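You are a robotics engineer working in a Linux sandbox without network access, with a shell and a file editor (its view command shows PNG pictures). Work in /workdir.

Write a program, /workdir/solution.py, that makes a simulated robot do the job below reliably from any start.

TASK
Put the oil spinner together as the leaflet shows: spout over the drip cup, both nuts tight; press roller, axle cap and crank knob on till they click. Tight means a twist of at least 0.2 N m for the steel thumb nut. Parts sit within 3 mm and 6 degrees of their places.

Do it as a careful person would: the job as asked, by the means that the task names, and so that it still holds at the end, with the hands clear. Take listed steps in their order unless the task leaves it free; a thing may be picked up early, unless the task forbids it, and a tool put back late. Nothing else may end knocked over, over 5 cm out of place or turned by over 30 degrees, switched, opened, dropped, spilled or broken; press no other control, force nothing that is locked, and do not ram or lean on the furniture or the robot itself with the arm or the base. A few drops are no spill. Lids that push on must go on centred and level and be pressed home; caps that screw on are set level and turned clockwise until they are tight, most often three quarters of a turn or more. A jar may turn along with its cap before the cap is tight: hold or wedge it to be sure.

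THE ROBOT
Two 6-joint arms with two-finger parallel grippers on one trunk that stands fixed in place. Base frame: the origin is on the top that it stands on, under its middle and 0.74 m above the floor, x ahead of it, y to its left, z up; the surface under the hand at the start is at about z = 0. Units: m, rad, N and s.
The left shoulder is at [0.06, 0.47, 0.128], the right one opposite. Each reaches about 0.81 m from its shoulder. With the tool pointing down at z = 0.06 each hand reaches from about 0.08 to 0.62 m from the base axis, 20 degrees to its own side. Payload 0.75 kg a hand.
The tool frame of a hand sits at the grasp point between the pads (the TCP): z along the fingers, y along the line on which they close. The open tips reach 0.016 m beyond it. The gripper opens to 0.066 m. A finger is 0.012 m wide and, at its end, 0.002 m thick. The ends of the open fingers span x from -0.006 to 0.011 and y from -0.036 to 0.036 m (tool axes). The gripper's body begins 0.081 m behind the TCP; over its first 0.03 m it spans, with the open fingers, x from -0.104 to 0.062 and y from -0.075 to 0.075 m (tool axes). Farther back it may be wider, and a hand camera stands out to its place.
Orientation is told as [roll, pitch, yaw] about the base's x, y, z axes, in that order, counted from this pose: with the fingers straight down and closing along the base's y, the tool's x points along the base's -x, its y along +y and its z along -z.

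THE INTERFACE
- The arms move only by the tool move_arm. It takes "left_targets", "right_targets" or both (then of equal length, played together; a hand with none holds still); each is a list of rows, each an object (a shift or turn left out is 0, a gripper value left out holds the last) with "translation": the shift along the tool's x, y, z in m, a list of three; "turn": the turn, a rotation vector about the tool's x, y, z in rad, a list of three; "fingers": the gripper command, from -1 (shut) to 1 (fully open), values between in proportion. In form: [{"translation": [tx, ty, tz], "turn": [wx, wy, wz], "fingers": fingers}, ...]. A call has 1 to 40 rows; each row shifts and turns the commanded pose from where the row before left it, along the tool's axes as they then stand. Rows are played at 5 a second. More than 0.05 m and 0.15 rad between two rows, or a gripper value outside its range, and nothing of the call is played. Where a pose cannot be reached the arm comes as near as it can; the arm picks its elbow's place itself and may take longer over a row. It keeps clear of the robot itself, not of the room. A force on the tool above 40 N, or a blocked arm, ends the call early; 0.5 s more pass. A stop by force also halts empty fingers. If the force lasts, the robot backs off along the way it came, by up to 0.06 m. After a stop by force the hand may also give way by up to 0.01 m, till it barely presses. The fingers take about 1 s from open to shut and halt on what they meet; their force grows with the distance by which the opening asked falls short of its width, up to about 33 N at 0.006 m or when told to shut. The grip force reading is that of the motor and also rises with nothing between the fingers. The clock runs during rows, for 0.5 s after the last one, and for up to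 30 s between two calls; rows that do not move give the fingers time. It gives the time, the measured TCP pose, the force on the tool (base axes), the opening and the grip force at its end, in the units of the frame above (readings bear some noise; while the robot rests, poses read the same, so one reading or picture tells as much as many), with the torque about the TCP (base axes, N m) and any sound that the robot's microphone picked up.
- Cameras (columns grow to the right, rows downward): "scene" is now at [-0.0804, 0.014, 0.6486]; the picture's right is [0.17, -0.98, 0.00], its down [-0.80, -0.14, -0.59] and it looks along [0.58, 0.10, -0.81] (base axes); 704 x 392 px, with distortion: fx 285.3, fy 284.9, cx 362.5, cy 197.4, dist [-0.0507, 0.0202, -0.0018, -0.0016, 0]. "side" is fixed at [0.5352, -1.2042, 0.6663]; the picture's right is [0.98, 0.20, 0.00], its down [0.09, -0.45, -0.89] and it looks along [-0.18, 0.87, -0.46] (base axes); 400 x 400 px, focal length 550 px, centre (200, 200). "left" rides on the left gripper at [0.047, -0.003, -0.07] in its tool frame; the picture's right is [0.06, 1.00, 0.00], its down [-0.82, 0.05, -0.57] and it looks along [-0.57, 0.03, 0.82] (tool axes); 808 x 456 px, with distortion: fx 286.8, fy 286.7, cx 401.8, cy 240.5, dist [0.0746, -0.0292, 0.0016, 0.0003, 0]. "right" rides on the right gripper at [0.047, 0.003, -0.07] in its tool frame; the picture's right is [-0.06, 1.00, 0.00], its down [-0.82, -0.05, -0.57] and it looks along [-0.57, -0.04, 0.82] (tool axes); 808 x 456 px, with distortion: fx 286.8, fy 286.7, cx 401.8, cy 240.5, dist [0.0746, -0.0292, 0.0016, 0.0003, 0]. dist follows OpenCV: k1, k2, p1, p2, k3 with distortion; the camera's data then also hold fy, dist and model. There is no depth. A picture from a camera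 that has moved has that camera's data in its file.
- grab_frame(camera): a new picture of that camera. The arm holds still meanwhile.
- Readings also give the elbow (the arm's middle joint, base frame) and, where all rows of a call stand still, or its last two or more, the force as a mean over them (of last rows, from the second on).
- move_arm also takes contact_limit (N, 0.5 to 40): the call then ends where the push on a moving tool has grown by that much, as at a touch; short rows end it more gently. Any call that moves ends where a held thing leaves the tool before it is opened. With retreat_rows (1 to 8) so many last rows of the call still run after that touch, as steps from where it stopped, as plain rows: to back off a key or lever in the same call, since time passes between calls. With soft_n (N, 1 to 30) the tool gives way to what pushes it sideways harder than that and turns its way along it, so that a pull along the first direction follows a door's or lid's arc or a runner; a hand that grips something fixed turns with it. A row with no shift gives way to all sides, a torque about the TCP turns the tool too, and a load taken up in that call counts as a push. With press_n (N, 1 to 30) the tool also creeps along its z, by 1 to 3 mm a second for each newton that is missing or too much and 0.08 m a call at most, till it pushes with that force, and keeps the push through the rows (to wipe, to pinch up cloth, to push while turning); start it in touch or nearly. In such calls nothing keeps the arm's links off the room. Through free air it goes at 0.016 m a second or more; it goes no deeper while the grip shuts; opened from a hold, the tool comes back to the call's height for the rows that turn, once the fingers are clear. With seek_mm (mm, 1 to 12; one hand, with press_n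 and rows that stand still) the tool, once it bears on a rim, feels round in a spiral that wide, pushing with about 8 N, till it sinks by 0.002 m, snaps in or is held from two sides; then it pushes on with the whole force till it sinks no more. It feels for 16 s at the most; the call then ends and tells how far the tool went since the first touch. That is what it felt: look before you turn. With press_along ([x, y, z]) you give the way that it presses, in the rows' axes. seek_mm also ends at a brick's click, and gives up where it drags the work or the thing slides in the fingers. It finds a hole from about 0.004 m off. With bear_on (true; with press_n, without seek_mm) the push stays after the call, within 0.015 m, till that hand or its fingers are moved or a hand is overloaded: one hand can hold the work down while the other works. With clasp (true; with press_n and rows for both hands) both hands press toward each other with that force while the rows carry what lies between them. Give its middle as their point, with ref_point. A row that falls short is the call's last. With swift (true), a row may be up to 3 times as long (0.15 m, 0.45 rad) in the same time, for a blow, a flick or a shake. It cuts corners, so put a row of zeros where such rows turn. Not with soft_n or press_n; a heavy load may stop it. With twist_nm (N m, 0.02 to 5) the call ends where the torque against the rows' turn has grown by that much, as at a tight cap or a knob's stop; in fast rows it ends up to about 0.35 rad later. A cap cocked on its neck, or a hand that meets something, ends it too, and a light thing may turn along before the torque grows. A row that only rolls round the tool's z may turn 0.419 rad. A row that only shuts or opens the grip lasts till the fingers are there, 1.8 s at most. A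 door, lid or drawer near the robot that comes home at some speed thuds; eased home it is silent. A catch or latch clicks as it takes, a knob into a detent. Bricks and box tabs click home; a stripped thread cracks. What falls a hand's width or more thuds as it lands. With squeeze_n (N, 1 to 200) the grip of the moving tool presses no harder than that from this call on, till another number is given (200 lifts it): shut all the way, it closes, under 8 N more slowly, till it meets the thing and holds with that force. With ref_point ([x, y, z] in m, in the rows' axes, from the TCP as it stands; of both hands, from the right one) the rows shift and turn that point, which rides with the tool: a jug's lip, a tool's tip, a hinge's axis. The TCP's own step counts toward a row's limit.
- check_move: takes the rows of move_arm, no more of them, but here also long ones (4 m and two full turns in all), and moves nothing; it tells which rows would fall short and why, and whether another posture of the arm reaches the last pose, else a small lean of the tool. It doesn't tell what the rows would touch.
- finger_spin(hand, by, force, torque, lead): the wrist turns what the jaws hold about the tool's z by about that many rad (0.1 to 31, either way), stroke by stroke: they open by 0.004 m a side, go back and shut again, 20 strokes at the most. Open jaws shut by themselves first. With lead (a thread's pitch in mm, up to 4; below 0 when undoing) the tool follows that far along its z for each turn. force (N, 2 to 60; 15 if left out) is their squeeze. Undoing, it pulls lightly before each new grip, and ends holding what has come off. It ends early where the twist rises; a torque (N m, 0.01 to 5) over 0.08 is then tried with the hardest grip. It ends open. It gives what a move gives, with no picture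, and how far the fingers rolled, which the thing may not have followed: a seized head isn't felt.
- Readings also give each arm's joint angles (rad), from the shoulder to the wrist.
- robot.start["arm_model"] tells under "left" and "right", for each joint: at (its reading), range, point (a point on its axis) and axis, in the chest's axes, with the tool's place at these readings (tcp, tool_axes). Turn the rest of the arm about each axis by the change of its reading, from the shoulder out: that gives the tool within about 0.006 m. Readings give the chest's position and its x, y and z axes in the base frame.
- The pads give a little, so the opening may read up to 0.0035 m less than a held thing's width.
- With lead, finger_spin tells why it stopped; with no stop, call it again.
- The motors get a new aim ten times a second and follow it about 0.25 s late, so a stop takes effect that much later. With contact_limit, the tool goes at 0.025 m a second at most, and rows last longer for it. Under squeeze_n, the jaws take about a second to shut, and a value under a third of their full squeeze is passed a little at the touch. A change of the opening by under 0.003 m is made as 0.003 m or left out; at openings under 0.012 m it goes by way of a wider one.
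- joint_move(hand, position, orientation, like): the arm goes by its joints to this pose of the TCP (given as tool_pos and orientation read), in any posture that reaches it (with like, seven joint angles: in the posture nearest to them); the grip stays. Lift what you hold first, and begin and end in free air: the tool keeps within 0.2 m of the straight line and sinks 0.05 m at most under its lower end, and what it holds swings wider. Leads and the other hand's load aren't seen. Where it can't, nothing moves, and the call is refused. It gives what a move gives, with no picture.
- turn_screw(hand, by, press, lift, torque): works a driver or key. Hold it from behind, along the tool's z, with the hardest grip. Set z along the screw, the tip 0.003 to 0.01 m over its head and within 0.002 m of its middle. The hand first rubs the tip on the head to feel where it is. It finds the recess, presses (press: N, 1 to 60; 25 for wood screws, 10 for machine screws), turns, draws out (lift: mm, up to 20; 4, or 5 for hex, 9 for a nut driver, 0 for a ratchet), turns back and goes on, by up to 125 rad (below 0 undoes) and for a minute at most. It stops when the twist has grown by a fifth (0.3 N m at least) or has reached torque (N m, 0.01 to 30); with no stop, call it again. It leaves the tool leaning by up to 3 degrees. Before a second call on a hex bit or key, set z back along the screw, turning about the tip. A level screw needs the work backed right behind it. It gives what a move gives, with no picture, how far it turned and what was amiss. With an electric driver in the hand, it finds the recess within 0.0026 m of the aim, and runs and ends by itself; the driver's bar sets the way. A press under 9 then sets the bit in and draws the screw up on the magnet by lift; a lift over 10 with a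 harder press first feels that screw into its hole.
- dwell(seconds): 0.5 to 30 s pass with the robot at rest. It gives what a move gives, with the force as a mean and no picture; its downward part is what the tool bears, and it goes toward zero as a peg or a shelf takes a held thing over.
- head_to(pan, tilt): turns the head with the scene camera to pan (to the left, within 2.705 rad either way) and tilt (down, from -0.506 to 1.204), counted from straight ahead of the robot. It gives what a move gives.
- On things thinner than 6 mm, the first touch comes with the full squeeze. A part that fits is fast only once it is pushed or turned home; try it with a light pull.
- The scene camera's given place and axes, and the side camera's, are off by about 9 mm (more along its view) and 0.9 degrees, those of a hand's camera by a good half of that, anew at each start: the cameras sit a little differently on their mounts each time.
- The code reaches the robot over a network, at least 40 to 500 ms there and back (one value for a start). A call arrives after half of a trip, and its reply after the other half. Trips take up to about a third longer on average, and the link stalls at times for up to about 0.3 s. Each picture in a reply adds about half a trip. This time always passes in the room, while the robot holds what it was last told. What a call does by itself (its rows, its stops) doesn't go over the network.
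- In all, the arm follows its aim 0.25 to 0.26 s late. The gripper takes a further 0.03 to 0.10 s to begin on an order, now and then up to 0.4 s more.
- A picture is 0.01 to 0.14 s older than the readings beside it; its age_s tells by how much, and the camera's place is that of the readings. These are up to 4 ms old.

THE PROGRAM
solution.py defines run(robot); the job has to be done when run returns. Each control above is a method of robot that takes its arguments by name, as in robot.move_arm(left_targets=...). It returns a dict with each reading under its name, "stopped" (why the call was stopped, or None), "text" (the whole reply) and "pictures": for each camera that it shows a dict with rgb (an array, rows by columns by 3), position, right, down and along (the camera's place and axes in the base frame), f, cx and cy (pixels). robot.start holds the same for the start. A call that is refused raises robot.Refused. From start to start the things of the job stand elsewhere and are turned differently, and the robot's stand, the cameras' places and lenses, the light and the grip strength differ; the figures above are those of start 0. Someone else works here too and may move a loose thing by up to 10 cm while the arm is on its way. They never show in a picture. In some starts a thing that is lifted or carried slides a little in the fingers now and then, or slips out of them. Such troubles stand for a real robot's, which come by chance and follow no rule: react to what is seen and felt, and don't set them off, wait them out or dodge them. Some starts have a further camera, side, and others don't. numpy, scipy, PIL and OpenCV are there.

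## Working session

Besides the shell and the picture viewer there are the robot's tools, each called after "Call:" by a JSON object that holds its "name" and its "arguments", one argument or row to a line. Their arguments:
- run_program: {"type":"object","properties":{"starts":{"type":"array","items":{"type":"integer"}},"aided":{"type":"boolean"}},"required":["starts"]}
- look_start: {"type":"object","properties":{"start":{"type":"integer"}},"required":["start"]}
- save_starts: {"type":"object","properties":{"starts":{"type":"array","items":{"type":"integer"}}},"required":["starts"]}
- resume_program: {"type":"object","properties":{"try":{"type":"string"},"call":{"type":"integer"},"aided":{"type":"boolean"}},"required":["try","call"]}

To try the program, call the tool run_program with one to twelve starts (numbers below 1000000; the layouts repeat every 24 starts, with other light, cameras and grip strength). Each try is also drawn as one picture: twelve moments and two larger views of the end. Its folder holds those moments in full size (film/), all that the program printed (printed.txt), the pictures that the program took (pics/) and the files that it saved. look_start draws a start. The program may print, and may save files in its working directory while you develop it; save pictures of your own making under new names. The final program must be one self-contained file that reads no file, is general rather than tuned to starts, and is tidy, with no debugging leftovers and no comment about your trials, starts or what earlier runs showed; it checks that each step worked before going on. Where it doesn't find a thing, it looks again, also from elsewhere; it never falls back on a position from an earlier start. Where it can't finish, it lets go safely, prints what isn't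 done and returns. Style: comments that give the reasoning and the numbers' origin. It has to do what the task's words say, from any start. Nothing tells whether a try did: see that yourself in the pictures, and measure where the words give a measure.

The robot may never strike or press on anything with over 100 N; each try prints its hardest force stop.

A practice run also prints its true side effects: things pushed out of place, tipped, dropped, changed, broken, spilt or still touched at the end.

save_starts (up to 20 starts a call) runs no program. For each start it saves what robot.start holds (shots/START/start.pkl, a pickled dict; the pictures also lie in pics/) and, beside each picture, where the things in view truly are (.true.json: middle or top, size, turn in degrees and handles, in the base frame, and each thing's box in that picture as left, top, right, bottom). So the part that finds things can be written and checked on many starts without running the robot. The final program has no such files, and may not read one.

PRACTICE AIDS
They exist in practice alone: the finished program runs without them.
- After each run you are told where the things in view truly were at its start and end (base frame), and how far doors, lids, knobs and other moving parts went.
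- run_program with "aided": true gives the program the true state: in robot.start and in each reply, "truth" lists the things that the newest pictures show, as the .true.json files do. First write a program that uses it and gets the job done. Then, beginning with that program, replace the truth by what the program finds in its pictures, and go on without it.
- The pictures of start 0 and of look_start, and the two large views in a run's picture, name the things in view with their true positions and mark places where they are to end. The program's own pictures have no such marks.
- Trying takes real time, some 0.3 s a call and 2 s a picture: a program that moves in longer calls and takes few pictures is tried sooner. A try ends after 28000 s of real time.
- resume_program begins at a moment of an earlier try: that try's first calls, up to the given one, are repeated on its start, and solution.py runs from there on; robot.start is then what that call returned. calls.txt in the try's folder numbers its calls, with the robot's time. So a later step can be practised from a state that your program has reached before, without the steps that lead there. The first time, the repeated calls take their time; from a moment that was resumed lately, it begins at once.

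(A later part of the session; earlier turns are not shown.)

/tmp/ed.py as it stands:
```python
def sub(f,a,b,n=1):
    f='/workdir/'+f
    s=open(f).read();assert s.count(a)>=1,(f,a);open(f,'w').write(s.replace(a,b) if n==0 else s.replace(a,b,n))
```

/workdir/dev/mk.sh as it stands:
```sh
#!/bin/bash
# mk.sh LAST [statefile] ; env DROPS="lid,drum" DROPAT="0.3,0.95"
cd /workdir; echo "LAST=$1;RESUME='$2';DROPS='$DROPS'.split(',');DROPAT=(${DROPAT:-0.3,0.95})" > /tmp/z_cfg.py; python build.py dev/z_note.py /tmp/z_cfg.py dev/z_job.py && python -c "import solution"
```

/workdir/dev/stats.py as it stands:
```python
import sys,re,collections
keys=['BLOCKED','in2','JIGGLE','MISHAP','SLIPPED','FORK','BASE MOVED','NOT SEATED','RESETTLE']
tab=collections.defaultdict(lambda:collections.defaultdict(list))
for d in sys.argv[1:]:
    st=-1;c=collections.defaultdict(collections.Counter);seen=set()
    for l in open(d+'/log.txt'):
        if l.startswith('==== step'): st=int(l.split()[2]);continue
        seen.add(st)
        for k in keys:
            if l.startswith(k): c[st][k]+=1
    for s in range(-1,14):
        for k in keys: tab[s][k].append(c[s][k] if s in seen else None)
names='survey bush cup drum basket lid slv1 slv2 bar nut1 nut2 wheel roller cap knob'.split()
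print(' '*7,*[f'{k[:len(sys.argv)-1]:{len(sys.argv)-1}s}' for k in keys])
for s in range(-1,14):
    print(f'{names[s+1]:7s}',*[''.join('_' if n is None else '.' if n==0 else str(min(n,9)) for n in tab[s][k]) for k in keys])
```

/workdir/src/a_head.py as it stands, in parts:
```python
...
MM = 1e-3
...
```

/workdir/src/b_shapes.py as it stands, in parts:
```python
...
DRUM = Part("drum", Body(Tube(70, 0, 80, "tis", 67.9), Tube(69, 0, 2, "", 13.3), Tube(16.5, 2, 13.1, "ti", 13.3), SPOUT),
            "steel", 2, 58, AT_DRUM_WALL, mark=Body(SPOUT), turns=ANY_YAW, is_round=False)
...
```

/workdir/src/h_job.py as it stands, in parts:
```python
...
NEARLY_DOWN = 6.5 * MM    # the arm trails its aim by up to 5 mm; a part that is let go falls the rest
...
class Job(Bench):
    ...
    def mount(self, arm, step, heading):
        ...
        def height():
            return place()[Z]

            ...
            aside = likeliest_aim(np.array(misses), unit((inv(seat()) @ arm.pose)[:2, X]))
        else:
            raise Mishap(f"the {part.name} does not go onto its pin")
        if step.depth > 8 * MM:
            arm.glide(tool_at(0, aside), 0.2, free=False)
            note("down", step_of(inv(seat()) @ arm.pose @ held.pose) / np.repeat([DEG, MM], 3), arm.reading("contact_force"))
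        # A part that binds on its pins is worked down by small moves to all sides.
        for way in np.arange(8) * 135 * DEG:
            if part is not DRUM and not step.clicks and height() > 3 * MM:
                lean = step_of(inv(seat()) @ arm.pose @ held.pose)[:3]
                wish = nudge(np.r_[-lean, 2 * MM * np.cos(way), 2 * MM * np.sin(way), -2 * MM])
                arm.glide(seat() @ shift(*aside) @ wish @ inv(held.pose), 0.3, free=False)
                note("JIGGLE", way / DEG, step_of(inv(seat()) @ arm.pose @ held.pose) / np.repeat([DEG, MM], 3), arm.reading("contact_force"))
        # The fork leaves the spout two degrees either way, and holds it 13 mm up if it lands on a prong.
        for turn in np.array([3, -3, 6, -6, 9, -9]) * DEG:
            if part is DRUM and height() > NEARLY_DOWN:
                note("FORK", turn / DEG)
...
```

```bash
cd /workdir && cat src/e_arm.py src/a_head.py
```

```text
# ---------------------------------------------------------------- the arms

# Link lengths from robot.start["arm_model"]. The joint angles used here are zero with the arm stretched out
# level; the limits are the model's, a little narrowed.
UPPER_ARM, FOREARM, HAND = 0.3059, 0.3, 0.1998
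FLANGE = spin(Y, 90 * DEG)
LOWEST = np.array([-2.9, -3.1, 0.0, -2.0, 0.25, -2.9])
HIGHEST = np.array([2.9, -0.25, 2.6, 2.0, 2.1, 2.9])
STRETCH = 0.595                 # shoulder to wrist; at the full 0.606 the elbow would have no control left
SUPPLE = 15 * MM                # the spare reach for fine work; it leaves the elbow bent by 34 degrees
DOWNWARD = spin(Y, 180 * DEG)   # the tool at orientation zero
FULL_OPENING = 66 * MM
LENS = {"left": np.array([47.25, -2.9, -70.5]) * MM, "right": np.array([47.25, 2.9, -70.5]) * MM}    # as given, tool frame

# A joint comes to rest short of its aim: by its friction, either way, and by its sag. Both were measured over
# many moves, in degrees, as a constant and a share for each N m that the arm's own weight puts on the joint.
FRICTION = np.array([[0.16, 0.53, 0.44, 0.1, 0.22, 0.14], [0, 0.08, 0, 0, 0, 0]]) * DEG
SAG = np.array([[0, 0.18, 0.41, 0, 0, 0], [0, 0.15, 0, 0.66, 0.28, 0]]) * DEG


def links(angles):
    """The frames of elbow, wrist and tool, from the shoulder."""
    q = np.moveaxis(angles, -1, 0)
    elbow = spin(Z, q[0]) @ spin(Y, q[1]) @ shift(UPPER_ARM)
    wrist = elbow @ spin(Y, q[2]) @ shift(FOREARM)
    return elbow, wrist, wrist @ spin(X, q[3]) @ spin(Y, q[4]) @ spin(X, q[5]) @ shift(HAND) @ FLANGE


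def angles_for(tool):
    """Joint angles, elbow up, for tool frames given from the shoulder, and the stretch that they take."""
    wrist = tool[..., :3, 3] - HAND * tool[..., :3, Z]
    stretch = length(wrist)
    far = np.clip(stretch, 0.02, UPPER_ARM + FOREARM - 1e-6)
    swing = np.arctan2(wrist[..., Y], wrist[..., X])
    lift = -np.arcsin(wrist[..., Z] / stretch) - np.arccos((UPPER_ARM**2 + far**2 - FOREARM**2) / (2 * UPPER_ARM * far))
    bend = np.arccos((far**2 - UPPER_ARM**2 - FOREARM**2) / (2 * UPPER_ARM * FOREARM))
    rest = spin(Y, -lift - bend) @ spin(Z, -swing) @ tool @ FLANGE.T
    return np.stack([swing, lift, bend, np.arctan2(rest[..., 1, 0], -rest[..., 2, 0]),
                     np.arccos(np.clip(rest[..., 0, 0], -1, 1)), np.arctan2(rest[..., 0, 1], rest[..., 0, 2])], -1), stretch


def burden(angles):
    """The moments (N m) of the arm's weight that matter, taking 8, 9 and 9 N for upper arm, forearm and hand."""
    elbow, wrist, tool = links(angles)
    hand = 9 * 0.4 * (tool - wrist)[..., :3, 3]
    arm = 8.5 * elbow[..., :3, 3] + 13.5 * wrist[..., :3, 3] + hand
    axes = (elbow[..., :3, Y], wrist[..., :3, X], (wrist @ spin(X, angles[..., 3]))[..., :3, Y])
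    result = np.zeros(angles.shape)
    for joint, axis, lever in zip((1, 3, 4), axes, (arm, hand, hand)):
        result[..., joint] = axis[..., Y] * lever[..., X] - axis[..., X] * lever[..., Y]
    return result


def eased(count):
    """Shares of a way for so many rows, starting and ending gently."""
    speed = np.minimum(np.minimum(np.arange(count), np.arange(count)[::-1]) + 0.5, 2.0)
    return np.cumsum(speed) / speed.sum()


def rows_for(way, turn, pace):
    """How many eased rows a move of that length and turn takes at this share of the greatest speed."""
    return int(np.ceil(max(way / 0.04, turn / 0.12) / pace + 1.5))


class Link:
    """The line to the robot, with its latest readings and the sounds it has reported."""

    def __init__(self, robot):
        self.robot, self.reply, self.heard = robot, robot.start, ""

    def call(self, control, **arguments):
        try:
            self.reply = getattr(self.robot, control)(**arguments)
        except self.robot.Refused as refusal:
            raise Mishap(f"{control} was refused: {refusal}") from refusal
        self.heard += str(self.reply.get("heard", ""))
        return self.reply

    def picture(self, camera):
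        return self.robot.grab_frame(camera=camera)["pictures"][camera]


class Arm:
    """One arm. angles are the joints as read; pose is where the tool truly is, given the measured errors."""

    def __init__(self, link, side):
        self.link, self.side = link, side
        start = link.robot.start
        self.shoulder = shift(*np.add(start["chest position"], start["arm_model"][side]["point"][1]))
        # The tool's place is read with a fixed offset of about a millimetre, which the camera's place is free of.
        camera, self.offset = View(start["pictures"][side]).read, np.zeros(3)
        self.offset = np.clip(apply(self.read_pose, LENS[side]) - camera[:3, 3], -2 * MM, 2 * MM)
        self.read_mount = inv(self.read_pose) @ camera
        self.set_errors(np.zeros(18))
        self.aim = self.read_pose       # the commanded pose, from which the rows count
        self.adrift = True              # whether that is only a guess, as at first and after a stop
        self.bias = np.zeros(6)         # what the friction model leaves unexplained, such as a load's sag
        self.moves = 0                  # free moves since the load last changed
        self.held = None
        self.errand = None              # while the hand is down among things: its goal, and how far it came down

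    def set_errors(self, errors):
        """The errors of the shoulder's frame, of the six joints' zeros and of the camera's mount."""
        self.errors, self.zeros = errors, errors[6:12]
        self.root, self.mount = self.shoulder @ nudge(errors[:6]), self.read_mount @ nudge(errors[12:])

    def reading(self, name):
        return self.link.reply[f"{self.side}_{name}"]

    @property
    def read_pose(self):
        return frame(Rotation.from_euler("xyz", self.reading("orientation")).as_matrix(),
                     self.reading("tool_pos") - self.offset) @ DOWNWARD

    @property
    def angles(self):
        return angles_for(inv(self.shoulder) @ self.read_pose)[0]

    @property
    def pose(self):
        return self.pose_at(self.angles)

    @property
    def opening(self):
        return self.reading("grip_width")

    @property
    def has_lost_load(self):
        return self.held is not None and self.opening < self.held.part.width * MM / 2

    def pose_at(self, angles):
        return self.root @ links(angles + self.zeros)[2]

    def solve(self, poses):
        """The joint angles for true poses, and the spare reach (m), which is negative where there are none."""
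        angles, stretch = angles_for(inv(self.root) @ poses)
        angles = angles - self.zeros
        return angles, np.where(((angles > LOWEST) & (angles < HIGHEST)).all(-1), STRETCH - stretch, -1.0)

    def look(self):
        view = View(self.link.picture(self.side), self.opening)
        view.angles = angles_for(inv(self.shoulder) @ view.read @ inv(self.read_mount))[0]
        self.place_view(view)
        return view

    def place_view(self, view):
        view.mount, view.tool = self.mount, self.pose_at(view.angles)
        view.pose = view.tool @ self.mount

    def take_aim(self):
        """Makes the commanded pose a known one; only in free air."""
        self.bias, self.moves = np.zeros(6), 0
        aim = self.shoulder @ links(self.angles + self.lead(self.angles, 0))[2]
        self.link.call("joint_move", hand=self.side, position=aim[:3, 3].tolist(), like=list(self.reading("joint angles")),
                       orientation=Rotation.from_matrix((aim @ DOWNWARD.T)[:3, :3]).as_euler("xyz").tolist())
        self.aim, self.adrift = aim, False

    def send(self, aims, opening=None, rest=1, **options):
        """Plays rows through the commanded poses, then holds still for some rows."""
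        rows = []
        for aim in aims:
            step = step_of(inv(self.aim) @ aim)
            most = 0.41 if abs(np.delete(step, Z)).max() < 1e-7 else 0.145    # a row's limits; a plain roll may be longer
            count = int(max(length(step[:3]) / most, length(step[3:]) / 0.048)) + 1
            for k in range(count):
                row = step_of(inv(nudge(step * k / count)) @ nudge(step * (k + 1) / count)).round(7)
                rows.append({"translation": row[3:].tolist(), "turn": row[:3].tolist()})
            self.aim = aim
        rows += [{"translation": [0.0, 0.0, 0.0]} for _ in range(rest)]
        if opening is not None:
            rows[0]["fingers"] = float(np.clip(2 * opening / FULL_OPENING - 1, -1, 1))
        for first in range(0, len(rows), 40):
            reply = self.link.call("move_arm", **{f"{self.side}_targets": rows[first:first + 40]}, **options)
            if reply["stopped"]:
                self.aim, self.adrift = self.read_pose, True
                break
        return reply

    def lead(self, angles, way):
        """The aim's lead over joints that move forward (way 1) or back (-1), or that are to stay put (0)."""
        moments = burden(angles)
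        return way * (FRICTION[0] + FRICTION[1] * moments) - SAG[0] - SAG[1] * moments + self.bias

    def drive(self, path, free=True, **options):
        """Moves the joints through the rows of the path. Only moves in free air teach about friction."""
        path = np.atleast_2d(path)
        steps = np.diff(np.vstack([self.angles, path]), axis=0)
        way = np.sign(steps) * (abs(steps) > 1e-5)
        for k in range(1, len(way)):
            way[k] = np.where(way[k] == 0, way[k - 1], way[k])
        reply = self.send(self.shoulder @ links(path + self.lead(path, way))[2], **options)
        if reply["stopped"]:
            if free:
                raise Mishap(reply["stopped"])
        elif free:
            # Each call's aim is off by about a millimetre at random, so a miss is believed only in part.
            miss = abs(way[-1]) * np.clip(path[-1] - self.angles, -DEG, DEG)
            self.bias = np.clip(self.bias + max(1 / (self.moves + 1.5), 0.25) * miss, -1.3 * DEG, 1.3 * DEG)
            self.moves += 1
        return reply

    def swept(self, stations, pace=1.0):
        """The rows of a path that runs straight, in joint angles, from station to station."""
        rows = []
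        for start, end in zip(stations, stations[1:]):
            poses = self.pose_at(np.linspace(start, end, 9))
            steps = step_of(inv(poses[:-1]) @ poses[1:])
            count = rows_for(length(steps[:, 3:]).sum(), length(steps[:, :3]).sum(), pace)
            rows.append(start + eased(count)[:, None] * (end - start))
        return np.vstack(rows)

    def straight(self, goal, pace=0.5):
        """The rows of a path on which the tool runs straight to the goal."""
        start = self.pose
        step = step_of(inv(start) @ goal)
        shares = eased(rows_for(length(step[3:]), length(step[:3]), pace))
        return self.solve(np.array([start @ nudge(share * step) for share in shares]))[0]

    def glide(self, goal, pace=0.5, **options):
        return self.drive(self.straight(goal, pace), **options)

    def withdraw(self, **options):
        """Goes straight up to the height from which the errand began."""
        goal, lift = self.errand
        self.glide(shift(z=max(goal[Z, 3] + lift - self.pose[Z, 3], 0)) @ self.pose, **options)
        self.errand = None

    def rates(self, point):
        """How the tool turns and how a point of it (room) moves with each joint: 6 x 6."""
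        moved = self.pose_at(self.angles + 1e-5 * np.eye(6)) @ inv(self.pose)
        return step_of(shift(*-point) @ moved @ shift(*point)).T / 1e-5

    def settle(self, goal, point, tolerance=0.5 * MM, turn=2 * DEG):
        """Brings a point of the tool (its frame) to its place in the goal pose; gives the miss (room).

        Turning the shoulder or the elbow back means crossing up to 20 mm of slack, so the last millimetres are
        made with the swing and the wrist, at the price of a fraction of a degree in lean.
        """
        allowed = np.array([0.8 * DEG, 0.8 * DEG, turn, tolerance, tolerance, 2 * MM])
        for attempt in range(7):
            here = apply(self.pose, point)
            miss = step_of(shift(*-here) @ goal @ inv(self.pose) @ shift(*here))
            if attempt >= SETTLELOG: note("      settle", attempt, miss / np.repeat([DEG, MM], 3), self.angles / DEG, self.bias / DEG, self.reading("contact_force"))
            if attempt == 6 or (length(miss[3:5]) < tolerance and (abs(miss) < allowed).all()):
                return miss[3:]
            rates = self.rates(here) / allowed[:, None]
            for joints in ([0, 4], [0, 4, 5], [0, 3, 4, 5], [0, 1, 3, 4, 5], [0, 1, 2, 3, 4, 5]):
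                step = np.zeros(6)
                step[joints] = np.linalg.lstsq(rates[:, joints], miss / allowed, rcond=None)[0]
                if abs(rates @ step - miss / allowed).max() < 0.85:
                    break
            self.drive(self.angles + np.where(abs(step) > 0.02 * DEG, step, 0))

    def grip(self, opening, **options):
        return self.send([], opening, **options)


"""Puts the oil spinner together.

The leaflet's order: bush and cup, drum, basket, lid, two sleeves, bar, two nuts, wheel and roller, cap and knob.

The holes leave about half a millimetre of play, while the arms' readings are off by millimetres and degrees.
So each arm first measures its own errors by looking at the spinner's base from several sides. After that every
part is measured by the hand's camera on the table, in the fingers and in its place, by fitting its outline
to the picture. A part that one grip cannot take all the way is set down and taken again, by either hand.

Frames are 4 x 4 matrices, in metres; shapes are given in millimetres.
"""
from contextlib import suppress
from dataclasses import dataclass
from functools import cached_property

import cv2
import numpy as np
from numpy.lib.stride_tricks import sliding_window_view
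from scipy.optimize import least_squares
from scipy.spatial import ConvexHull, cKDTree
from scipy.spatial.transform import Rotation

MM = 1e-3
DEG = np.pi / 180
EYE = np.eye(4)
X, Y, Z = 0, 1, 2


class Mishap(Exception):
    """A step went wrong in a way that looking again and starting it anew may mend."""


# ---------------------------------------------------------------- frames

def frame(turn=np.eye(3), place=(0, 0, 0)):
    result = np.eye(4)
    result[:3, :3], result[:3, 3] = turn, place
    return result


def shift(x=0.0, y=0.0, z=0.0):
    """A shift, or an array of them."""
    place = np.stack(np.broadcast_arrays(x, y, z), -1)
    result = np.tile(EYE, place.shape[:-1] + (1, 1))
    result[..., :3, 3] = place
    return result


def spin(axis, angle):
    """A turn about a coordinate axis, or an array of them."""
    result = np.tile(EYE, np.shape(angle) + (1, 1))
    i, j = (axis + 1) % 3, (axis + 2) % 3
    result[..., i, i] = result[..., j, j] = np.cos(angle)
    result[..., j, i], result[..., i, j] = np.sin(angle), -np.sin(angle)
    return result


def nudge(step):
    """The frame of a rotation vector followed by a shift (six numbers)."""
    return frame(Rotation.from_rotvec(step[:3]).as_matrix(), step[3:])


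def step_of(pose):
    """The inverse of nudge, also for an array of frames."""
    return np.concatenate([Rotation.from_matrix(pose[..., :3, :3]).as_rotvec(), pose[..., :3, 3]], -1)


def inv(pose):
    result = np.zeros_like(pose)
    result[..., :3, :3] = np.swapaxes(pose[..., :3, :3], -1, -2)
    result[..., :3, 3:] = -result[..., :3, :3] @ pose[..., :3, 3:]
    result[..., 3, 3] = 1
    return result


def apply(pose, points):
    """Points (n x 3, or a single one) carried by a frame or by each of an array of frames."""
    points = np.asarray(points, float)
    moved = np.atleast_2d(points) @ np.swapaxes(pose[..., :3, :3], -1, -2) + pose[..., None, :3, 3]
    return moved[..., 0, :] if points.ndim == 1 else moved


def about(point, motion):
    """The motion, given in the room's axes, with its turn centred on the point."""
    return shift(*point) @ motion @ shift(*-np.asarray(point))


def length(vectors):
    return np.linalg.norm(vectors, axis=-1)


def unit(vectors):
    return vectors / (length(vectors)[..., None] + 1e-12)


def span(low, high, step):
    """Evenly spaced values with both ends, at most one step apart."""
    return np.linspace(low, high, max(int(np.ceil((high - low) / step - 1e-9)), 1) + 1)


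def grid(*axes):
    return [values.ravel() for values in np.meshgrid(*axes, indexing="ij")]


def yaw_of(pose):
    return np.arctan2(pose[1, 0], pose[0, 0])


def flattened(pose):
    """The pose as it would stand on the table."""
    return shift(*pose[:2, 3]) @ spin(Z, yaw_of(pose))


def lean_of(pose):
    return np.arccos(np.clip(pose[2, 2], -1, 1))
```

```bash
cd /workdir && python dev/stats.py runs/036_start* runs/037* runs/038*; grep -n -B25 "MISHAP" runs/037_start9/log.txt | cut -c1-260 | tail -50
```

```text
        BLOCKE in2    JIGGLE MISHAP SLIPPE FORK   BASE M NOT SE RESETT
survey  ...... ...... ...... ...... ...... ...... ...... ...... ......
bush    1...__ 1...__ ....__ 3...__ 1...__ ....__ ....__ ....__ ....__
cup     ....__ ....__ ....__ ....__ ....__ ....__ ....__ ....__ ....__
drum    ....__ ....__ ....__ ....__ 1111__ ....__ ....__ ....__ ....__
basket  ....__ ....__ ....__ ....__ 1.1.__ ....__ ....__ ....__ ....__
lid     ....__ ....__ ....__ ....__ ....__ ....__ ....__ ....__ ....__
slv1    ....__ ..1.__ ....__ ....__ ....__ ....__ ....__ ....__ ....__
slv2    ....__ ..1.__ ..1.__ ....__ ....__ ....__ ....__ ....__ ....__
bar     ....__ ..1.__ .31.__ ...1__ ....__ ....__ ....__ ....__ ....__
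nut1    ....__ ....__ ....__ ....__ ....__ ....__ ....__ ....__ ....__
nut2    ...... ...... ...... 7..71. ...... ...... ....21 1..1.. ......
wheel   _.._.. _1._.. _.._.. _.._.. _.._.. _.._.. _.._.. _.._.. _.._..
roller  _.._.. _1._.1 _.._.. _.._.1 _11_.1 _.._.. _.._.. _.._.. _1._..
cap     _3._.. _.._.1 _.._.. _.._.. _.._.. _.._.. _.._.. _.._.. _.._..
knob    _.._2. _.._.. _.._.. _.._.. _.._.. _.._.. _.._.. _.._.. _.._..
118-      T [-111.39   -0.1   165.  ] tilt 0 yaw 47.00 [0.158, 0.172] B [0.402, 0.068] -82.00 
119-   nut 0.63 [-0.59  1.15 -0.32]
120-   regrip [-0.5   0.26 -1.06] 24.70 [-0.13, -0.02, 0.08]
121-stroke 0.50 0.12  -0.30 [-0.13, 0.47, 0.21] [12.1, 6.1, 0.8] [-0.01  0.33  0.01 -0.91 -0.47 -0.14] 24.30
122-stroke 0.51 0.04  -0.28 [-0.13, 0.37, 0.0] [9.5, 8.2, -1.9] [-0.08  0.09  0.08 -1.02 -0.34 -0.07] 24.30
123-stroke 0.51 0.00  -0.17 [0.24, 0.04, 0.14] [-8.6, -15.3, -1.9] [-0.02  0.14  0.02 -1.47 -0.61  0.26] 24.30
124-stroke 0.51 0.00  -0.10 [0.27, 0.06, 0.23] [-8.2, -18.5, -3.5] [-0.07 -0.19  0.07 -1.35 -0.43  0.46] 24.30
125-      T [112.62  -1.29 165.  ] tilt 0 yaw 207.00 [0.158, 0.172] B [0.402, 0.068] -82.00 
126-      T [-111.39   -0.1   165.  ] tilt 0 yaw 47.00 [0.158, 0.172] B [0.402, 0.068] -82.00 
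127-   nut 0.70 [-0.72  1.13 -0.4 ]
128-      settle 4 [-0.46  0.   -0.98  0.87 -1.21 -3.3 ] [ 33.64 -39.63  39.26  43.56  80.77 -78.69] [-0.09  0.14 -0.46  0.2  -0.11  0.04] [-10.2, -7.2, -4.5]
129-      settle 5 [ 0.27  0.39 -0.53 -0.72 -0.45 -2.13] [ 33.73 -39.64  39.1   42.65  80.57 -78.14] [-0.1   0.14 -0.46  0.2  -0.08  0.05] [-10.0, -7.8, -4.8]
130-      settle 6 [ 0.59  0.53 -0.38 -0.75 -0.51 -1.96] [ 33.85 -39.69  39.05  42.25  80.51 -77.83] [-0.11  0.14 -0.46  0.25 -0.01  0.05] [-0.8, -1.4, -2.5]
131-   regrip [-0.75 -0.51 -1.96] 24.30 [0.01, -0.12, -0.02]
132-   >> 509 move_arm stopped in row 6 (right hand): the torque grew by the amount asked
133-stroke 0.43 0.00 stopped in row 6 (right hand): the torque grew by  0.02 [0.06, -0.31, -0.21] [-9.8, -5.2, -0.2] [ 0.48 -0.05 -0.48 -1.89 -0.29 -1.68] 24.30
134-      settle 4 [-0.87  0.47 -1.84 -2.15 -0.49 -9.66] [ 36.47 -52.64  60.09  40.26  56.88 -64.28] [ 0.01  0.45 -0.46 -0.09 -0.31  0.15] [-12.8, -8.5, -3.5]
135-      settle 5 [-0.7   0.57 -2.63 -0.85 -1.87 -8.76] [ 36.59 -52.32  59.66  40.23  57.39 -64.75] [-0.01  0.57 -0.46 -0.15 -0.24  0.12] [-12.9, -10.2, -4.2]
136-      settle 6 [-0.49  0.57 -3.56 -1.31 -1.45 -7.06] [ 36.4  -51.78  59.    40.32  58.29 -65.52] [-0.01  0.62 -0.46 -0.2  -0.25  0.18] [-13.6, -8.8, -4.3]
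137-      settle 4 [-0.24  0.17 -2.72 -1.87 -0.2  -4.55] [ 35.77 -50.28  56.87  40.91  61.32 -67.54] [ 0.06  0.8  -0.46 -0.38 -0.26  0.3 ] [-14.8, -9.9, -3.7]
138-      settle 5 [-0.78  1.01  0.05 -2.52 -1.76 -9.29] [ 36.38 -51.91  58.92  40.39  58.03 -65.74] [ 0.06  0.86 -0.21 -0.38 -0.25  0.28] [10.6, 7.5, -0.9]
139-      settle 6 [-0.27  0.15 -1.21 -2.4  -0.33 -3.4 ] [ 35.99 -50.85  58.05  40.68  59.73 -66.55] [ 0.1   0.8  -0.21 -0.4  -0.34  0.28] [-14.6, -9.3, -4.0]
140-      settle 4 [-0.53  1.01  0.05 -2.47 -2.22 -8.3 ] [ 36.27 -51.22  57.85  40.38  59.28 -66.45] [ 0.1   0.81  0.04 -0.38 -0.44  0.2 ] [16.1, 10.2, 1.5]
141-      settle 5 [-0.07  0.24 -1.42 -0.64 -0.6  -2.52] [ 35.96 -50.44  57.43  40.77  60.85 -67.57] [ 0.09  0.81  0.04 -0.35 -0.46  0.19] [-14.5, -8.8, -4.1]
142-      settle 6 [ 0.23  0.23 -1.31 -0.54 -1.13 -5.45] [ 36.11 -50.43  56.71  40.13  61.34 -66.66] [ 0.09  0.81  0.04 -0.34 -0.55  0.15] [-6.6, -6.3, -6.2]
143:MISHAP the hand does not get to the nut 
```

```bash
cd /workdir && grep -n -B25 -A30 "MISHAP" runs/038_start10/log.txt | cut -c1-260
```

```text
300-measure drive roller 0.75 [-0.38  0.46  0.3 ]
301-      [v0725_016]
302-   hole [ 0.   -0.89]
303-gripped drive roller 20.70 22.00
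304-      T [-187.18 -211.44    9.  ] tilt 0 yaw 3.00 [0.0, 0.018] B [0.382, -0.014] 3.00  inhand err [-1.45  1.94 -0.42]
305-grip drive roller 0.71 104 [-0.    0.    0.02 -0.24 -0.09 -0.62] free 0.86 [-0.04  1.04  0.03  0.26 -0.02 -0.64]
306-      [v0729_017]
307-      T [  3.25   1.89 201.  ] tilt 0 yaw 81.00 [0.192, 0.21] B [0.382, -0.014] 3.00  inhand err [ 1.76 -0.02 -0.37]
308-slip? drive roller 0.84 1.01 [-0.19 -1.88  0.14 -0.4  -0.01  1.02] 20.70 votes 105 21 8 11
309-base 0.00 0 [0. 0. 0. 0.] 0.00
310-   drift 0.72 299 [-0.74  0.02 -0.46]
311-      [v0732_018]
312-   off [-0.05 -0.03  0.58  2.86 -1.85 33.34]
313-      T [  3.25   1.89 201.  ] tilt 0 yaw 81.00 [0.192, 0.21] B [0.382, -0.014] 3.00  inhand err [ 1.76 -0.02 -0.37]
314-spot 0.56 0.56
315-      T [  0.1   -0.95 187.  ] tilt 0 yaw 80.00 [0.178, 0.197] B [0.382, -0.014] 3.00  inhand err [ 1.53  0.37 -0.79]
316-slip? drive roller 0.77 1.22 [ 0.2  -2.12 -0.19  0.14 -0.09  0.14] 20.70 votes 105 21 8 16
317-base 0.00 0 [0. 0. 0. 0.] 0.00
318-   drift 0.62 344 [-0.61  0.11 -0.1 ]
319-      [v0735_019]
320-   off [-0.05  0.08  0.1  -1.37  0.23 20.22]
321-settled 0.18 2.33
322-in -4.00 [-0.55  0.58 -0.18 -0.43 -0.41  9.  ] [6.3, -17.4, 4.5]
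323-in2 -6.02 [-0.54  0.35 -0.05  0.3   0.47  6.98] [-2.8, 0.3, 7.3]
324-down [-0.66  0.74 -0.25 -1.25 -0.3   7.02] [-5.5, 6.2, 5.0]
325:MISHAP the drive roller does not go all the way down 
326-      T [-296.29 -191.7    62.  ] tilt 4 yaw -49.00 [0.052, 0.072] B [0.382, -0.014] 3.00  inhand err [-0.89  3.53 -1.54]
327-slip? drive roller 0.89 4.00 [ 0.78 -4.06 -0.6   1.41 -0.08 -0.48] 20.40 votes 104 69 4 67
328-SLIPPED
329-measure drive roller 0.78 [ 0.09 -2.82  0.13]
330-      [v0748_020]
331-   hole [ 0. -1.]
332-spot 0.69 0.69
333-base 0.69 497 [-0.09 -0.19  0.08 -0.09] 0.32
334-measure drive roller 0.90 [0.14 4.21 0.03]
335-      [v0758_021]
336-   hole [ 0.   -0.94]
337-orient drive roller [0.] -0.94
338-chain drive roller 5.89 [('left', np.int64(9))]
339-move drive roller left True 37.00
340-measure drive roller 0.76 [ 0.02 -4.18  0.13]
341-      [v0761_022]
342-   hole [ 0. -1.]
343-measure drive roller 0.49 [-0.11  0.16  0.34]
344-      [v0763_023]
345-   hole [ 0. -1.]
346-gripped drive roller 20.40 21.90
347-      T [-297.45 -194.64    9.  ] tilt 0 yaw -49.00 [0.0, 0.018] B [0.382, -0.014] 3.00  inhand err [-0.98  3.45 -0.64]
348-grip drive roller 0.70 101 [-0.01  0.07  0.04  0.1  -0.06 -0.91] free 0.93 [ 0.08  0.51 -0.07  0.67 -0.02 -1.03]
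349-      [v0766_024]
350-      T [  3.2    0.89 200.  ] tilt 0 yaw 43.00 [0.191, 0.209] B [0.382, -0.014] 3.00  inhand err [ 1.1  -0.07 -0.12]
351-slip? drive roller 0.77 0.35 [ 0.08  0.73 -0.14  0.12 -0.12 -0.05] 20.40 votes 102 0 0 0
352-base 0.00 0 [0. 0. 0. 0.] 0.00
353-   drift 0.68 334 [ 0.29 -0.1  -0.08]
354-      [v0769_025]
355-   off [ 0.2   0.09  0.19  2.3  -0.78 32.15]
```

```bash
cd /workdir && for r in runs/03[0-8]_start* runs/02[5-9]_start*; do echo "$r"; awk '/==== step 11/{f=1} /==== step 12/{f=0} f' $r/log.txt | grep -E "^(in |in2|down|press|MISHAP|BLOCKED)|snap|click" | cut -c1-120; done 2>/dev/null | head -150
```

```text
runs/030_start5
runs/030_start6
runs/030_start7
runs/030_start8
runs/031_start10
runs/031_start11
in -8.54 [-0.07  0.06 -0.29 -0.95  1.67  4.46] [12.9, 23.4, 6.7]
down [ 0.05  0.03 -0.33 -0.96  1.11  0.98] [13.2, 23.7, 5.8]
press 4.00 [ 0.28 -0.21 -0.3  -0.57  1.02  0.79] [12.7, 21.7, 8.1]
press 8.00 [ 0.63 -0.48  0.01  0.33  1.97  0.32] [0.6, -0.9, 11.2]
press 12.01 [ 0.59 -0.64  0.06  0.9   1.91  0.21] [6.2, 10.0, 18.4]
   >> 452 move_arm heard: snap
press 16.02 [ 0.55 -0.35  0.05  0.27  1.94 -0.58] [5.2, 10.6, 20.5]
runs/031_start25
in -0.90 [-1.42  0.42 -0.08 -2.4  -3.16 12.1 ] [3.7, -4.8, 11.2]
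BLOCKED
MISHAP the drive roller has turned in the fingers 
in -5.04 [ 0.17 -0.47  0.14  0.16  0.55  7.96] [9.5, 16.1, 5.8]
in2 -11.55 [ 0.05 -0.27  0.03  0.    1.26  1.45] [3.2, 2.7, 7.6]
down [-0.03  0.21  0.01  0.38  0.38  1.44] [-9.6, -15.0, -5.0]
press 4.00 [-0.02 -0.58  0.05  0.81  0.24  1.55] [11.6, 16.8, 7.2]
press 8.00 [ 0.45 -0.84 -0.13  1.55  0.75  0.67] [3.4, 4.0, 14.9]
press 12.02 [ 0.41 -0.79 -0.02  0.97  0.87  0.17] [-1.1, -3.6, 10.9]
   >> 514 move_arm heard: snap
press 16.03 [ 0.29 -0.75 -0.15  0.74  0.76 -0.63] [-4.0, -10.1, 8.1]
runs/031_start5
in -1.09 [ 0.87  0.17  0.13 -0.59  0.73 11.91] [9.8, -17.1, 8.2]
BLOCKED
in -2.08 [ 1.08  0.39  0.33  0.59 -0.91 10.92] [9.0, -13.4, 5.9]
BLOCKED
in -1.25 [ 0.83  0.53  0.16 -0.02 -0.07 11.75] [4.3, -5.6, 4.1]
BLOCKED
in 0.27 [ 1.17 -0.08  0.23  2.76 -0.21 13.27] [9.5, -17.3, 11.9]
BLOCKED
in -4.70 [ 0.39 -0.1  -0.04 -0.71 -0.73  8.3 ] [9.6, -17.7, 5.7]
in2 -10.69 [ 0.2   0.01  0.1  -0.77  0.35  2.31] [1.6, -1.9, 4.7]
down [ 0.11  0.32  0.08 -0.24  0.13  2.24] [7.0, -12.2, 1.0]
press 4.00 [0.52 0.19 0.23 0.21 0.81 1.72] [10.4, -17.4, 7.0]
press 7.99 [ 0.64 -0.32  0.12 -0.1   0.86  0.87] [7.9, -11.5, 19.9]
   >> 666 move_arm heard: snap
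press 11.99 [ 0.88 -0.23  0.14 -0.25  1.22 -0.13] [8.8, -11.4, 24.9]
runs/031_start6
in -7.99 [-0.07 -0.15 -0.01  0.56 -1.33  5.01] [17.0, 19.0, 5.0]
down [-0.08 -0.16 -0.21  1.12 -0.66  1.72] [16.2, 17.5, 4.8]
press 4.00 [-0.28 -0.6   0.16  1.31 -0.76  1.62] [14.9, 17.3, 7.2]
press 7.98 [-0.11 -0.98 -0.05  2.52 -0.71  1.11] [0.2, -1.6, 11.4]
press 11.95 [ 0.07 -0.72 -0.32  1.91 -0.29  1.11] [-6.0, -9.0, 7.0]
press 15.93 [-0.17 -0.87  0.21  1.84 -0.26  0.9 ] [-2.0, -2.8, 12.9]
press 19.91 [-0.03 -0.85  0.01  1.91 -0.09  0.8 ] [1.6, 0.3, 16.1]
   >> 492 move_arm heard: snap
press 23.89 [-0.01 -0.56 -0.28  1.77 -0.03 -0.28] [-0.7, -2.9, 17.0]
runs/031_start7
in -4.17 [-0.44 -0.4  -0.51 -0.34 -0.52  8.83] [7.0, 18.0, 6.1]
in2 -4.20 [-0.07 -0.66 -0.64  0.53 -0.67  8.8 ] [2.2, 5.9, 17.8]
BLOCKED
in -1.28 [ 0.03 -0.5  -0.38 -0.43 -1.13 11.72] [7.2, 16.5, 8.1]
BLOCKED
in -1.90 [-0.11 -0.69 -0.4   0.45  0.2  11.1 ] [6.0, 14.6, 6.1]
BLOCKED
in 0.74 [ 0.51 -1.    0.14  2.52 -0.35 13.74] [9.7, 16.7, 7.5]
BLOCKED
in -8.15 [ 0.06 -0.12  0.11 -0.95  1.07  4.85] [8.5, 18.9, 4.9]
down [ 0.06 -0.    0.11  0.01 -0.81  1.85] [1.3, 3.8, 10.1]
press 4.00 [-0.13 -0.21 -0.1   0.48 -0.77  2.11] [7.8, 15.3, 6.9]
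press 8.00 [ 0.08 -0.61 -0.31  1.23 -1.1   1.54] [1.8, 2.8, 18.7]
press 12.01 [ 0.13 -0.72 -0.15  1.55 -0.94  1.36] [1.2, -2.1, 17.0]
press 16.02 [ 0.18 -0.83 -0.1   1.6  -0.93  1.27] [-0.4, -4.9, 17.8]
   >> 516 move_arm heard: snap
press 20.04 [ 0.18 -0.84  0.24  1.63 -0.36  0.19] [-3.4, -9.3, 17.0]
runs/031_start8
in -11.01 [-0.35  0.03  0.11  0.22 -0.63  1.99] [2.2, 3.6, 4.8]
down [ 0.07  0.    0.02 -0.57 -0.09  1.85] [16.0, 16.1, 4.3]
press 4.00 [ 0.7   0.04 -0.09  0.56  1.1   1.91] [2.0, 2.7, 8.3]
press 7.98 [ 0.84  0.17 -0.19  0.47  1.75  1.12] [7.2, 4.2, 13.8]
press 11.95 [ 0.84 -0.02 -0.15  0.24  1.68  1.14] [10.4, 9.6, 16.6]
press 15.93 [ 0.85 -0.07 -0.07  0.34  1.39  1.14] [0.0, -1.8, 12.9]
press 19.91 [ 0.88 -0.16 -0.14  0.18  1.35  1.06] [6.9, 5.0, 19.2]
   >> 462 move_arm heard: snap
press 23.89 [ 0.35 -0.16 -0.04  0.28  1.02  0.39] [-11.3, -15.8, 9.0]
runs/031_start9
in -8.08 [-0.32  0.19 -0.23 -0.46  1.28  4.92] [3.1, -0.9, 5.8]
down [-0.4   0.18 -0.14 -0.28  0.47  1.52] [-3.8, 5.5, 2.0]
press 4.01 [-0.55  0.14 -0.09 -0.17 -0.3   1.52] [-7.9, 8.7, 0.9]
press 8.02 [-1.18 -0.03  0.23  0.15 -1.78  0.8 ] [11.6, -8.4, 19.4]
press 12.04 [-0.5   0.11 -0.04 -0.19 -1.13  1.21] [-10.8, 9.8, 2.9]
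   >> 673 move_arm heard: snap
press 16.05 [-1.24 -0.12  0.16  0.4  -2.85 -0.21] [10.8, -6.5, 21.2]
runs/032_start11
runs/033_start5
runs/034_start5
runs/035_start9
runs/036_start10
runs/036_start11
in -4.55 [ 0.31 -0.21 -0.09 -0.64 -0.89  8.45] [11.3, 18.6, 6.0]
in2 -7.33 [ 0.87  0.69 -0.21 -2.52  0.92  5.67] [1.4, 5.3, 10.4]
down [ 0.63  0.61 -0.15 -2.57  0.32  4.86] [-1.9, 1.7, 3.1]
press 4.00 [ 0.71  0.46  0.18 -2.16  1.1   4.55] [3.4, 5.5, 10.0]
press 7.99 [ 0.76  0.08  0.31 -2.23  0.76  3.81] [4.9, 9.3, 13.6]
press 11.99 [ 0.6   0.22 -0.28 -1.71  1.26  2.9 ] [-3.9, -1.8, 9.7]
press 15.99 [ 0.6   0.22 -0.34 -1.91  1.33  2.09] [1.4, 4.4, 16.0]
press 19.99 [ 0.88  0.27  0.02 -1.61  2.33  1.23] [-2.1, -0.1, 14.0]
press 24.00 [ 0.53  0.3  -0.06 -2.71  1.53  0.41] [-6.8, -12.5, 9.8]
press 28.00 [ 0.61  0.22 -0.   -2.53  1.71  0.31] [0.0, 2.9, 20.6]
press 32.00 [ 0.83  0.23 -0.09 -2.51  2.52  0.11] [2.4, 3.8, 24.9]
   >> 500 move_arm heard: snap
press 36.01 [ 0.61  0.22  0.1  -2.03  1.93 -0.79] [-9.5, -14.7, 16.1]
runs/036_start7
in -11.07 [-0.03  0.23 -0.08 -1.05  0.65  1.93] [4.6, 6.9, 10.3]
down [ 0.16 -0.12 -0.17  0.09  0.8   1.46] [4.9, 11.0, 17.0]
press 4.00 [ 0.29 -0.64 -0.19  0.41  0.27  1.28] [3.9, 10.4, 18.9]
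press 8.01 [ 0.12 -0.67  0.05  0.47  0.12  0.96] [0.0, -1.8, 12.0]
   >> 457 move_arm heard: snap
press 12.02 [ 0.02 -0.72  0.01  0.49  0.08  0.44] [0.6, -2.4, 14.8]
runs/036_start9
runs/037_start9
in -11.47 [ 0.29 -0.02 -0.12 -0.15  1.17  1.53] [15.5, -15.6, 4.4]
down [-0.19  0.4  -0.04 -0.   -0.14  1.05] [5.7, -4.6, 12.3]
press 4.01 [-0.76  0.    0.13  0.34 -0.63  0.82] [10.4, -7.5, 18.6]
press 8.02 [-0.77 -0.12  0.17  0.3  -0.56  1.01] [-8.0, 8.4, 5.3]
press 12.03 [-0.41 -0.09  0.01 -0.18 -0.2   1.02] [-4.1, 5.4, 9.4]
   >> 651 move_arm heard: snap
press 16.03 [-0.88 -0.3  -0.08  0.28 -0.92 -0.19] [-9.3, 8.4, 10.3]
runs/038_start10
in -4.00 [-0.55  0.58 -0.18 -0.43 -0.41  9.  ] [6.3, -17.4, 4.5]
in2 -6.02 [-0.54  0.35 -0.05  0.3   0.47  6.98] [-2.8, 0.3, 7.3]
down [-0.66  0.74 -0.25 -1.25 -0.3   7.02] [-5.5, 6.2, 5.0]
MISHAP the drive roller does not go all the way down 
in -10.48 [ 0.01  0.11  0.12 -0.09  0.11  2.52] [0.0, -2.0, 4.9]
down [-0.46 -0.11  0.1   0.34 -1.14  1.22] [1.3, -4.4, 8.8]
press 3.99 [-0.53 -0.12 -0.13 -0.38 -1.42  1.23] [0.1, -1.8, 10.4]
press 7.98 [-0.8  -0.01 -0.32 -0.5  -2.03  1.06] [0.9, -5.0, 16.2]
press 11.97 [-0.85  0.2   0.08 -0.35 -1.84  0.96] [-2.0, 3.0, 10.6]
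   >> 779 move_arm heard: snap
press 15.96 [-0.51 -0.02 -0.48 -0.02 -1.73 -0.04] [-4.3, 3.2, 12.8]
runs/025_start10
runs/026_start0
runs/026_start10
runs/026_start5
runs/026_start9
runs/027_start0
in -3.76 [-0.17 -0.63 -0.39 -0.52 -0.43  9.24] [14.7, 20.2, 7.2]
BLOCKED
in -1.74 [-0.15 -0.69  0.14  0.21  0.21 11.26] [15.4, 19.6, 7.4]
BLOCKED
in -9.27 [-0.1   0.23  0.16  0.97  0.61  3.73] [16.5, 21.3, 5.8]
down [-0.19  0.06  0.18 -0.21  0.1   1.63] [15.6, 21.2, 5.8]
press 4.00 [-0.14 -0.36 -0.09  0.13  0.18  1.44] [15.4, 20.6, 7.6]
press 8.00 [ 0.72 -1.09 -0.09  1.87  0.34  1.21] [-9.4, -9.5, 4.8]
press 11.99 [ 0.44 -1.09 -0.23  2.24  1.01  1.19] [5.2, 5.0, 15.6]
press 15.98 [-0.06 -0.64  0.17  2.55  0.79  1.35] [-11.1, -15.9, 3.6]
```

```bash
cd /workdir && cat src/b_shapes.py | sed -n 130,266p
```

```text
                 for points, tangents in shape.outline(own_eye, density)]
        points, tangents = (np.vstack(column) for column in zip(*found))
        seen = ~self.hides(eye, points)
        return points[seen], tangents[seen]

    def hides(self, eye, points):
        hidden = np.zeros(len(points), bool)
        if self.shapes and len(points):
            to_balls = self.balls[:, :3] - eye
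            in_line = unit(points - eye) @ to_balls.T > np.sqrt(abs(length(to_balls) ** 2 - self.balls[:, 3] ** 2))
            in_line |= length(to_balls) < self.balls[:, 3]
            for k in np.flatnonzero(in_line.any(0)):
                some, back = in_line[:, k], self.backs[k]
                hidden[some] |= self.shapes[k][0].hides(apply(back, eye), apply(back, points[some]))
        return hidden

    @cached_property
    def backs(self):
        return inv(np.array([pose for _, pose in self.shapes]))

    @cached_property
    def balls(self):
        return np.array([[*pose[:3, :3] @ shape.ball[:3] + pose[:3, 3], shape.ball[3]] for shape, pose in self.shapes])

    def surface(self, step):
        return np.vstack([apply(pose, shape.surface(step)) for shape, pose in self.shapes])

    @cached_property
    def cloud(self):
        """Points on the surface, closer together than a finger is wide."""
        return self.surface(7 * MM)


def box(x0, x1, y0, y1):
    return [(x0, y0), (x1, y0), (x1, y1), (x0, y1)]


# ---------------------------------------------------------------- the parts

# All sizes were measured by fitting these shapes to close pictures of the parts. A part's frame lies under its
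# axis as it stands. The base's frame lies under the centre pin, x towards the wheel's side, the cup towards -y.
POST, AXLE, CRANK, CUP_RING = 112.0, 51.4, 29.1, -108.4

BASE = Body(
    Slab([(-40, -141.8), (40, -141.8), (129.6, -50), (129.6, 59.7), (-129.6, 59.7), (-129.6, -50)], 0, 12.6, corner=12),
    Slab(box(-100.4, -43.7, -70.4, -45.7), 14, 14.1),                                   # label
    Tube(24.2, 14, 15.9, "t", at=(0, CUP_RING, 0)),
    Tube(42, 14, 47, ""), Tube(50, 47, 49.5, "t"),                                      # pedestal
    Tube(12.5, 49.5, 63.4, "t"), Tube(4, 63.4, 101, "s"),                               # collar and centre pin
    *[shape for side in (-1, 1) for shape in (
        Tube(8.5, 14, 107.2, "ts", at=(side * POST, 0, 0)),                             # post
        Tube(3.9, 107.2, 168, "s", at=(side * POST, 0, 0)),                             # its stud
        Tube(3.1, 29, 65, "s", at=(side * 10.2, -76.8, 0)))])                           # fork for the spout

# The leaflet leans back from its foot edge (its frame, x away from the robot); its stand ends 193 mm behind.
LEAFLET = Body(Slab(box(0, 308, -210, 210), -1, 0, pose=shift(z=5 * MM) @ spin(Y, -59 * DEG)))
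LEAFLET_DEPTH = 193 * MM

UPRIGHT, LYING, UPTURNED = 0.0, 90 * DEG, 180 * DEG
HEADINGS = np.arange(0, 360, 15) * DEG
AT_AXIS = tuple((0, 0, heading) for heading in HEADINGS)
AT_DRUM_WALL = tuple((69 * np.cos(a), 69 * np.sin(a), a + side * 90 * DEG) for a in HEADINGS for side in (-1, 1))
ACROSS_BAR = tuple((x, 0, heading) for x in (0, 20, -20) for heading in (0, 180 * DEG))


@dataclass(eq=False)
class Part:
    name: str
    body: Body                  # its first shape has the part's colour
    colour: str
    width: float                # mm between the pads
    floor: float                # mm above the part's foot that the fingertips go down to
    grips: tuple = AT_AXIS      # where in its plan the pads may close (mm), and the hand's heading there
    rests: tuple = (UPRIGHT,)   # the leans at which it can rest on the table, the usual one first
    mark: Body = None           # the detail that tells which way it faces
    turns: tuple = ()           # the turns that change nothing but the mark's place
    is_round: bool = True       # whether its turn about its own axis is of no account
    squeeze: float = 200.0      # N; 200 is the gripper's full force
    pad: float = 4.0            # mm along the tool's x at which it is held; the pads' middle unless it has to spin

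    @cached_property
    def height(self):
        return self.body.cloud[:, Z].max()

    @cached_property
    def radius(self):
        return length(self.body.cloud[:, :2]).max()

    @cached_property
    def centre(self):
        """Roughly its centre of mass."""
        return np.array([0, 0, self.body.cloud[:, Z].mean()])

    @cached_property
    def face(self):
        """Points on the coloured shape."""
        return Body(self.body.shapes[0][0]).surface(max(self.radius / 8, 2.5 * MM))

    def resting(self, lean):
        """The part's frame as it rests with that lean, its middle over the origin."""
        pose = spin(Y, lean) @ shift(z=-self.height / 2)
        return shift(z=-apply(pose, self.body.cloud)[:, Z].min()) @ pose


ANY_YAW, HALF_TURN = spin(Z, np.arange(0, 360, 1.5) * DEG), spin(Z, np.r_[0, np.pi])
SPOUT = Tube(6, 72, 96, "ts", at=(0, 0, 8), turn=spin(X, 90 * DEG))
AXLE_PIN = Tube(4, 10, 41, "ts", bevel=0.5, at=(AXLE, 0, 0))
CRANK_PIN = Tube(3, 11.2, 25, "ts", bevel=0.5, at=(CRANK, 0, 0))
HOLE = Body(Tube(3.5, 0, 0.1, "b"), Tube(40, -3, 3, "", 8))    # the hood keeps grazing views from counting


def push_on(name, tube, colour, floor, rests=(UPRIGHT, LYING)):
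    """A cylinder with a blind hole in its foot."""
    return Part(name, Body(tube), colour, 2 * tube.radius / MM, floor, rests=rests, mark=HOLE,
                turns=np.array([EYE, shift(z=tube.top) @ spin(Y, UPTURNED)]))


BUSH = Part("bearing bush", Body(Tube(11, 0, 10, "tsbij", 4.45, bevel=0.2)), "white", 22, 2, rests=(UPRIGHT, LYING))
CUP = Part("drip cup", Body(Tube(25, 0, 28, "tib", 23.8, foot=20.85), Tube(20.8, 0, 2, "")), "yellow", 49, 14,
           rests=(UPRIGHT, LYING), squeeze=8)
DRUM = Part("drum", Body(Tube(70, 0, 80, "tis", 67.9), Tube(69, 0, 2, "", 13.3), Tube(16.5, 2, 13.1, "ti", 13.3), SPOUT),
            "steel", 2, 58, AT_DRUM_WALL, mark=Body(SPOUT), turns=ANY_YAW, is_round=False)
BASKET = Part("basket", Body(Tube(58, 0, 44.6, "tisb", 54.8), Tube(57, 0, 2, ""), Tube(9, 2, 44.6, "ts"),
                             Tube(4, 44.6, 96, "ts", bevel=0.5)), "orange", 8, 72)
LID = Part("lid", Body(Tube(15, 9.5, 21.3, "tsbi", 4.95, bevel=0.3), Tube(72, 6, 9, "t", 4.95), Tube(66, 0, 6, "", 64)),
           "black", 29.6, 11.5)
SLEEVE = Part("spacer sleeve", Body(Tube(9, 0, 40, "tsbij", 4.45, bevel=0.2)), "black", 18, 22, rests=(UPRIGHT, LYING))
BAR = Part("bridge bar", Body(Slab(box(-128, 128, -18, 18), 0, 10, "tb", 3), AXLE_PIN,
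                              *[Tube(radius, 9.9, 10, "t", at=(x, 0, 0)) for x, radius in ((-POST, 4.5), (0, 5.2), (POST, 4.5))]),
           "green", 36, 1.5, ACROSS_BAR, mark=Body(AXLE_PIN), turns=HALF_TURN, is_round=False)
NUT = Part("thumb nut", Body(Tube(12.6, 4, 14, "tsbi", 4.3), Tube(8, 0, 4, "bj", 4.3)), "steel", 25.2, 4,
           rests=(UPRIGHT, LYING), pad=0)
WHEEL = Part("hand wheel", Body(Tube(37.2, 0, 11.2, "t"), Tube(40, 2.6, 9.4, "tb"), Tube(9.9, 11.2, 22, "tis", 4.43), CRANK_PIN),
             "red", 19.8, 13, mark=Body(CRANK_PIN), turns=ANY_YAW, is_round=False)
ROLLER = push_on("drive roller", Tube(11, 0, 18, bevel=0.3), "blue", 5)
CAP = push_on("axle cap", Tube(9, 0, 13, bevel=0.1, dome=2.8), "white", 3)
KNOB = push_on("crank knob", Tube(9, 0, 36, bevel=0.2, dome=3.5), "tan", 16, rests=(LYING, UPRIGHT))
```

```bash
cd /workdir && python - <<'E'
import sys; sys.path.insert(0,'/tmp')
from ed import sub
sub('src/h_job.py','''            if part is not DRUM and not step.clicks and height() > 3 * MM:''','''            if part is not DRUM and height() > (NEARLY_DOWN - MM if step.clicks else 3 * MM):''')
E
dev/mk.sh 14; for k in 12 13; do for r in runs/03[1678]_start*; do awk -v k=$k '$0 ~ "==== step "k{f=1} $0 ~ "==== step "(k+1){f=0} f' $r/log.txt | grep -E "^(down)" | cut -c1-120; done; echo; done
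```

```text
down [-0.07 -0.15  0.04  0.84 -0.22  2.08] [0.4, -1.1, 6.7]
down [-0.41  0.59 -0.19  1.48  2.44  3.06] [8.7, -4.7, 11.6]
down [-0.11 -0.32 -0.1  -0.57  1.26  1.77] [-0.3, -1.7, 5.0]
down [ 0.17 -0.14  0.69  1.2   2.45  1.34] [1.0, -0.3, 5.6]
down [-0.06  0.04 -0.21 -0.37 -0.02  0.71] [1.0, -1.7, 6.6]
down [ 0.08 -0.24 -0.11  0.66  0.89  1.56] [13.1, 11.4, 2.1]
down [-0.35 -0.43 -0.18  0.18 -1.21  1.4 ] [0.6, 0.7, 7.8]
down [ 0.06  0.09  0.44 -0.28 -0.11  0.88] [0.6, -2.8, 9.2]
down [-0.09  0.3   0.23  0.54  0.71  1.5 ] [5.2, 2.5, 6.9]
down [ 0.08 -0.08  0.11  0.31 -0.93  1.29] [8.5, -15.1, 0.0]
```

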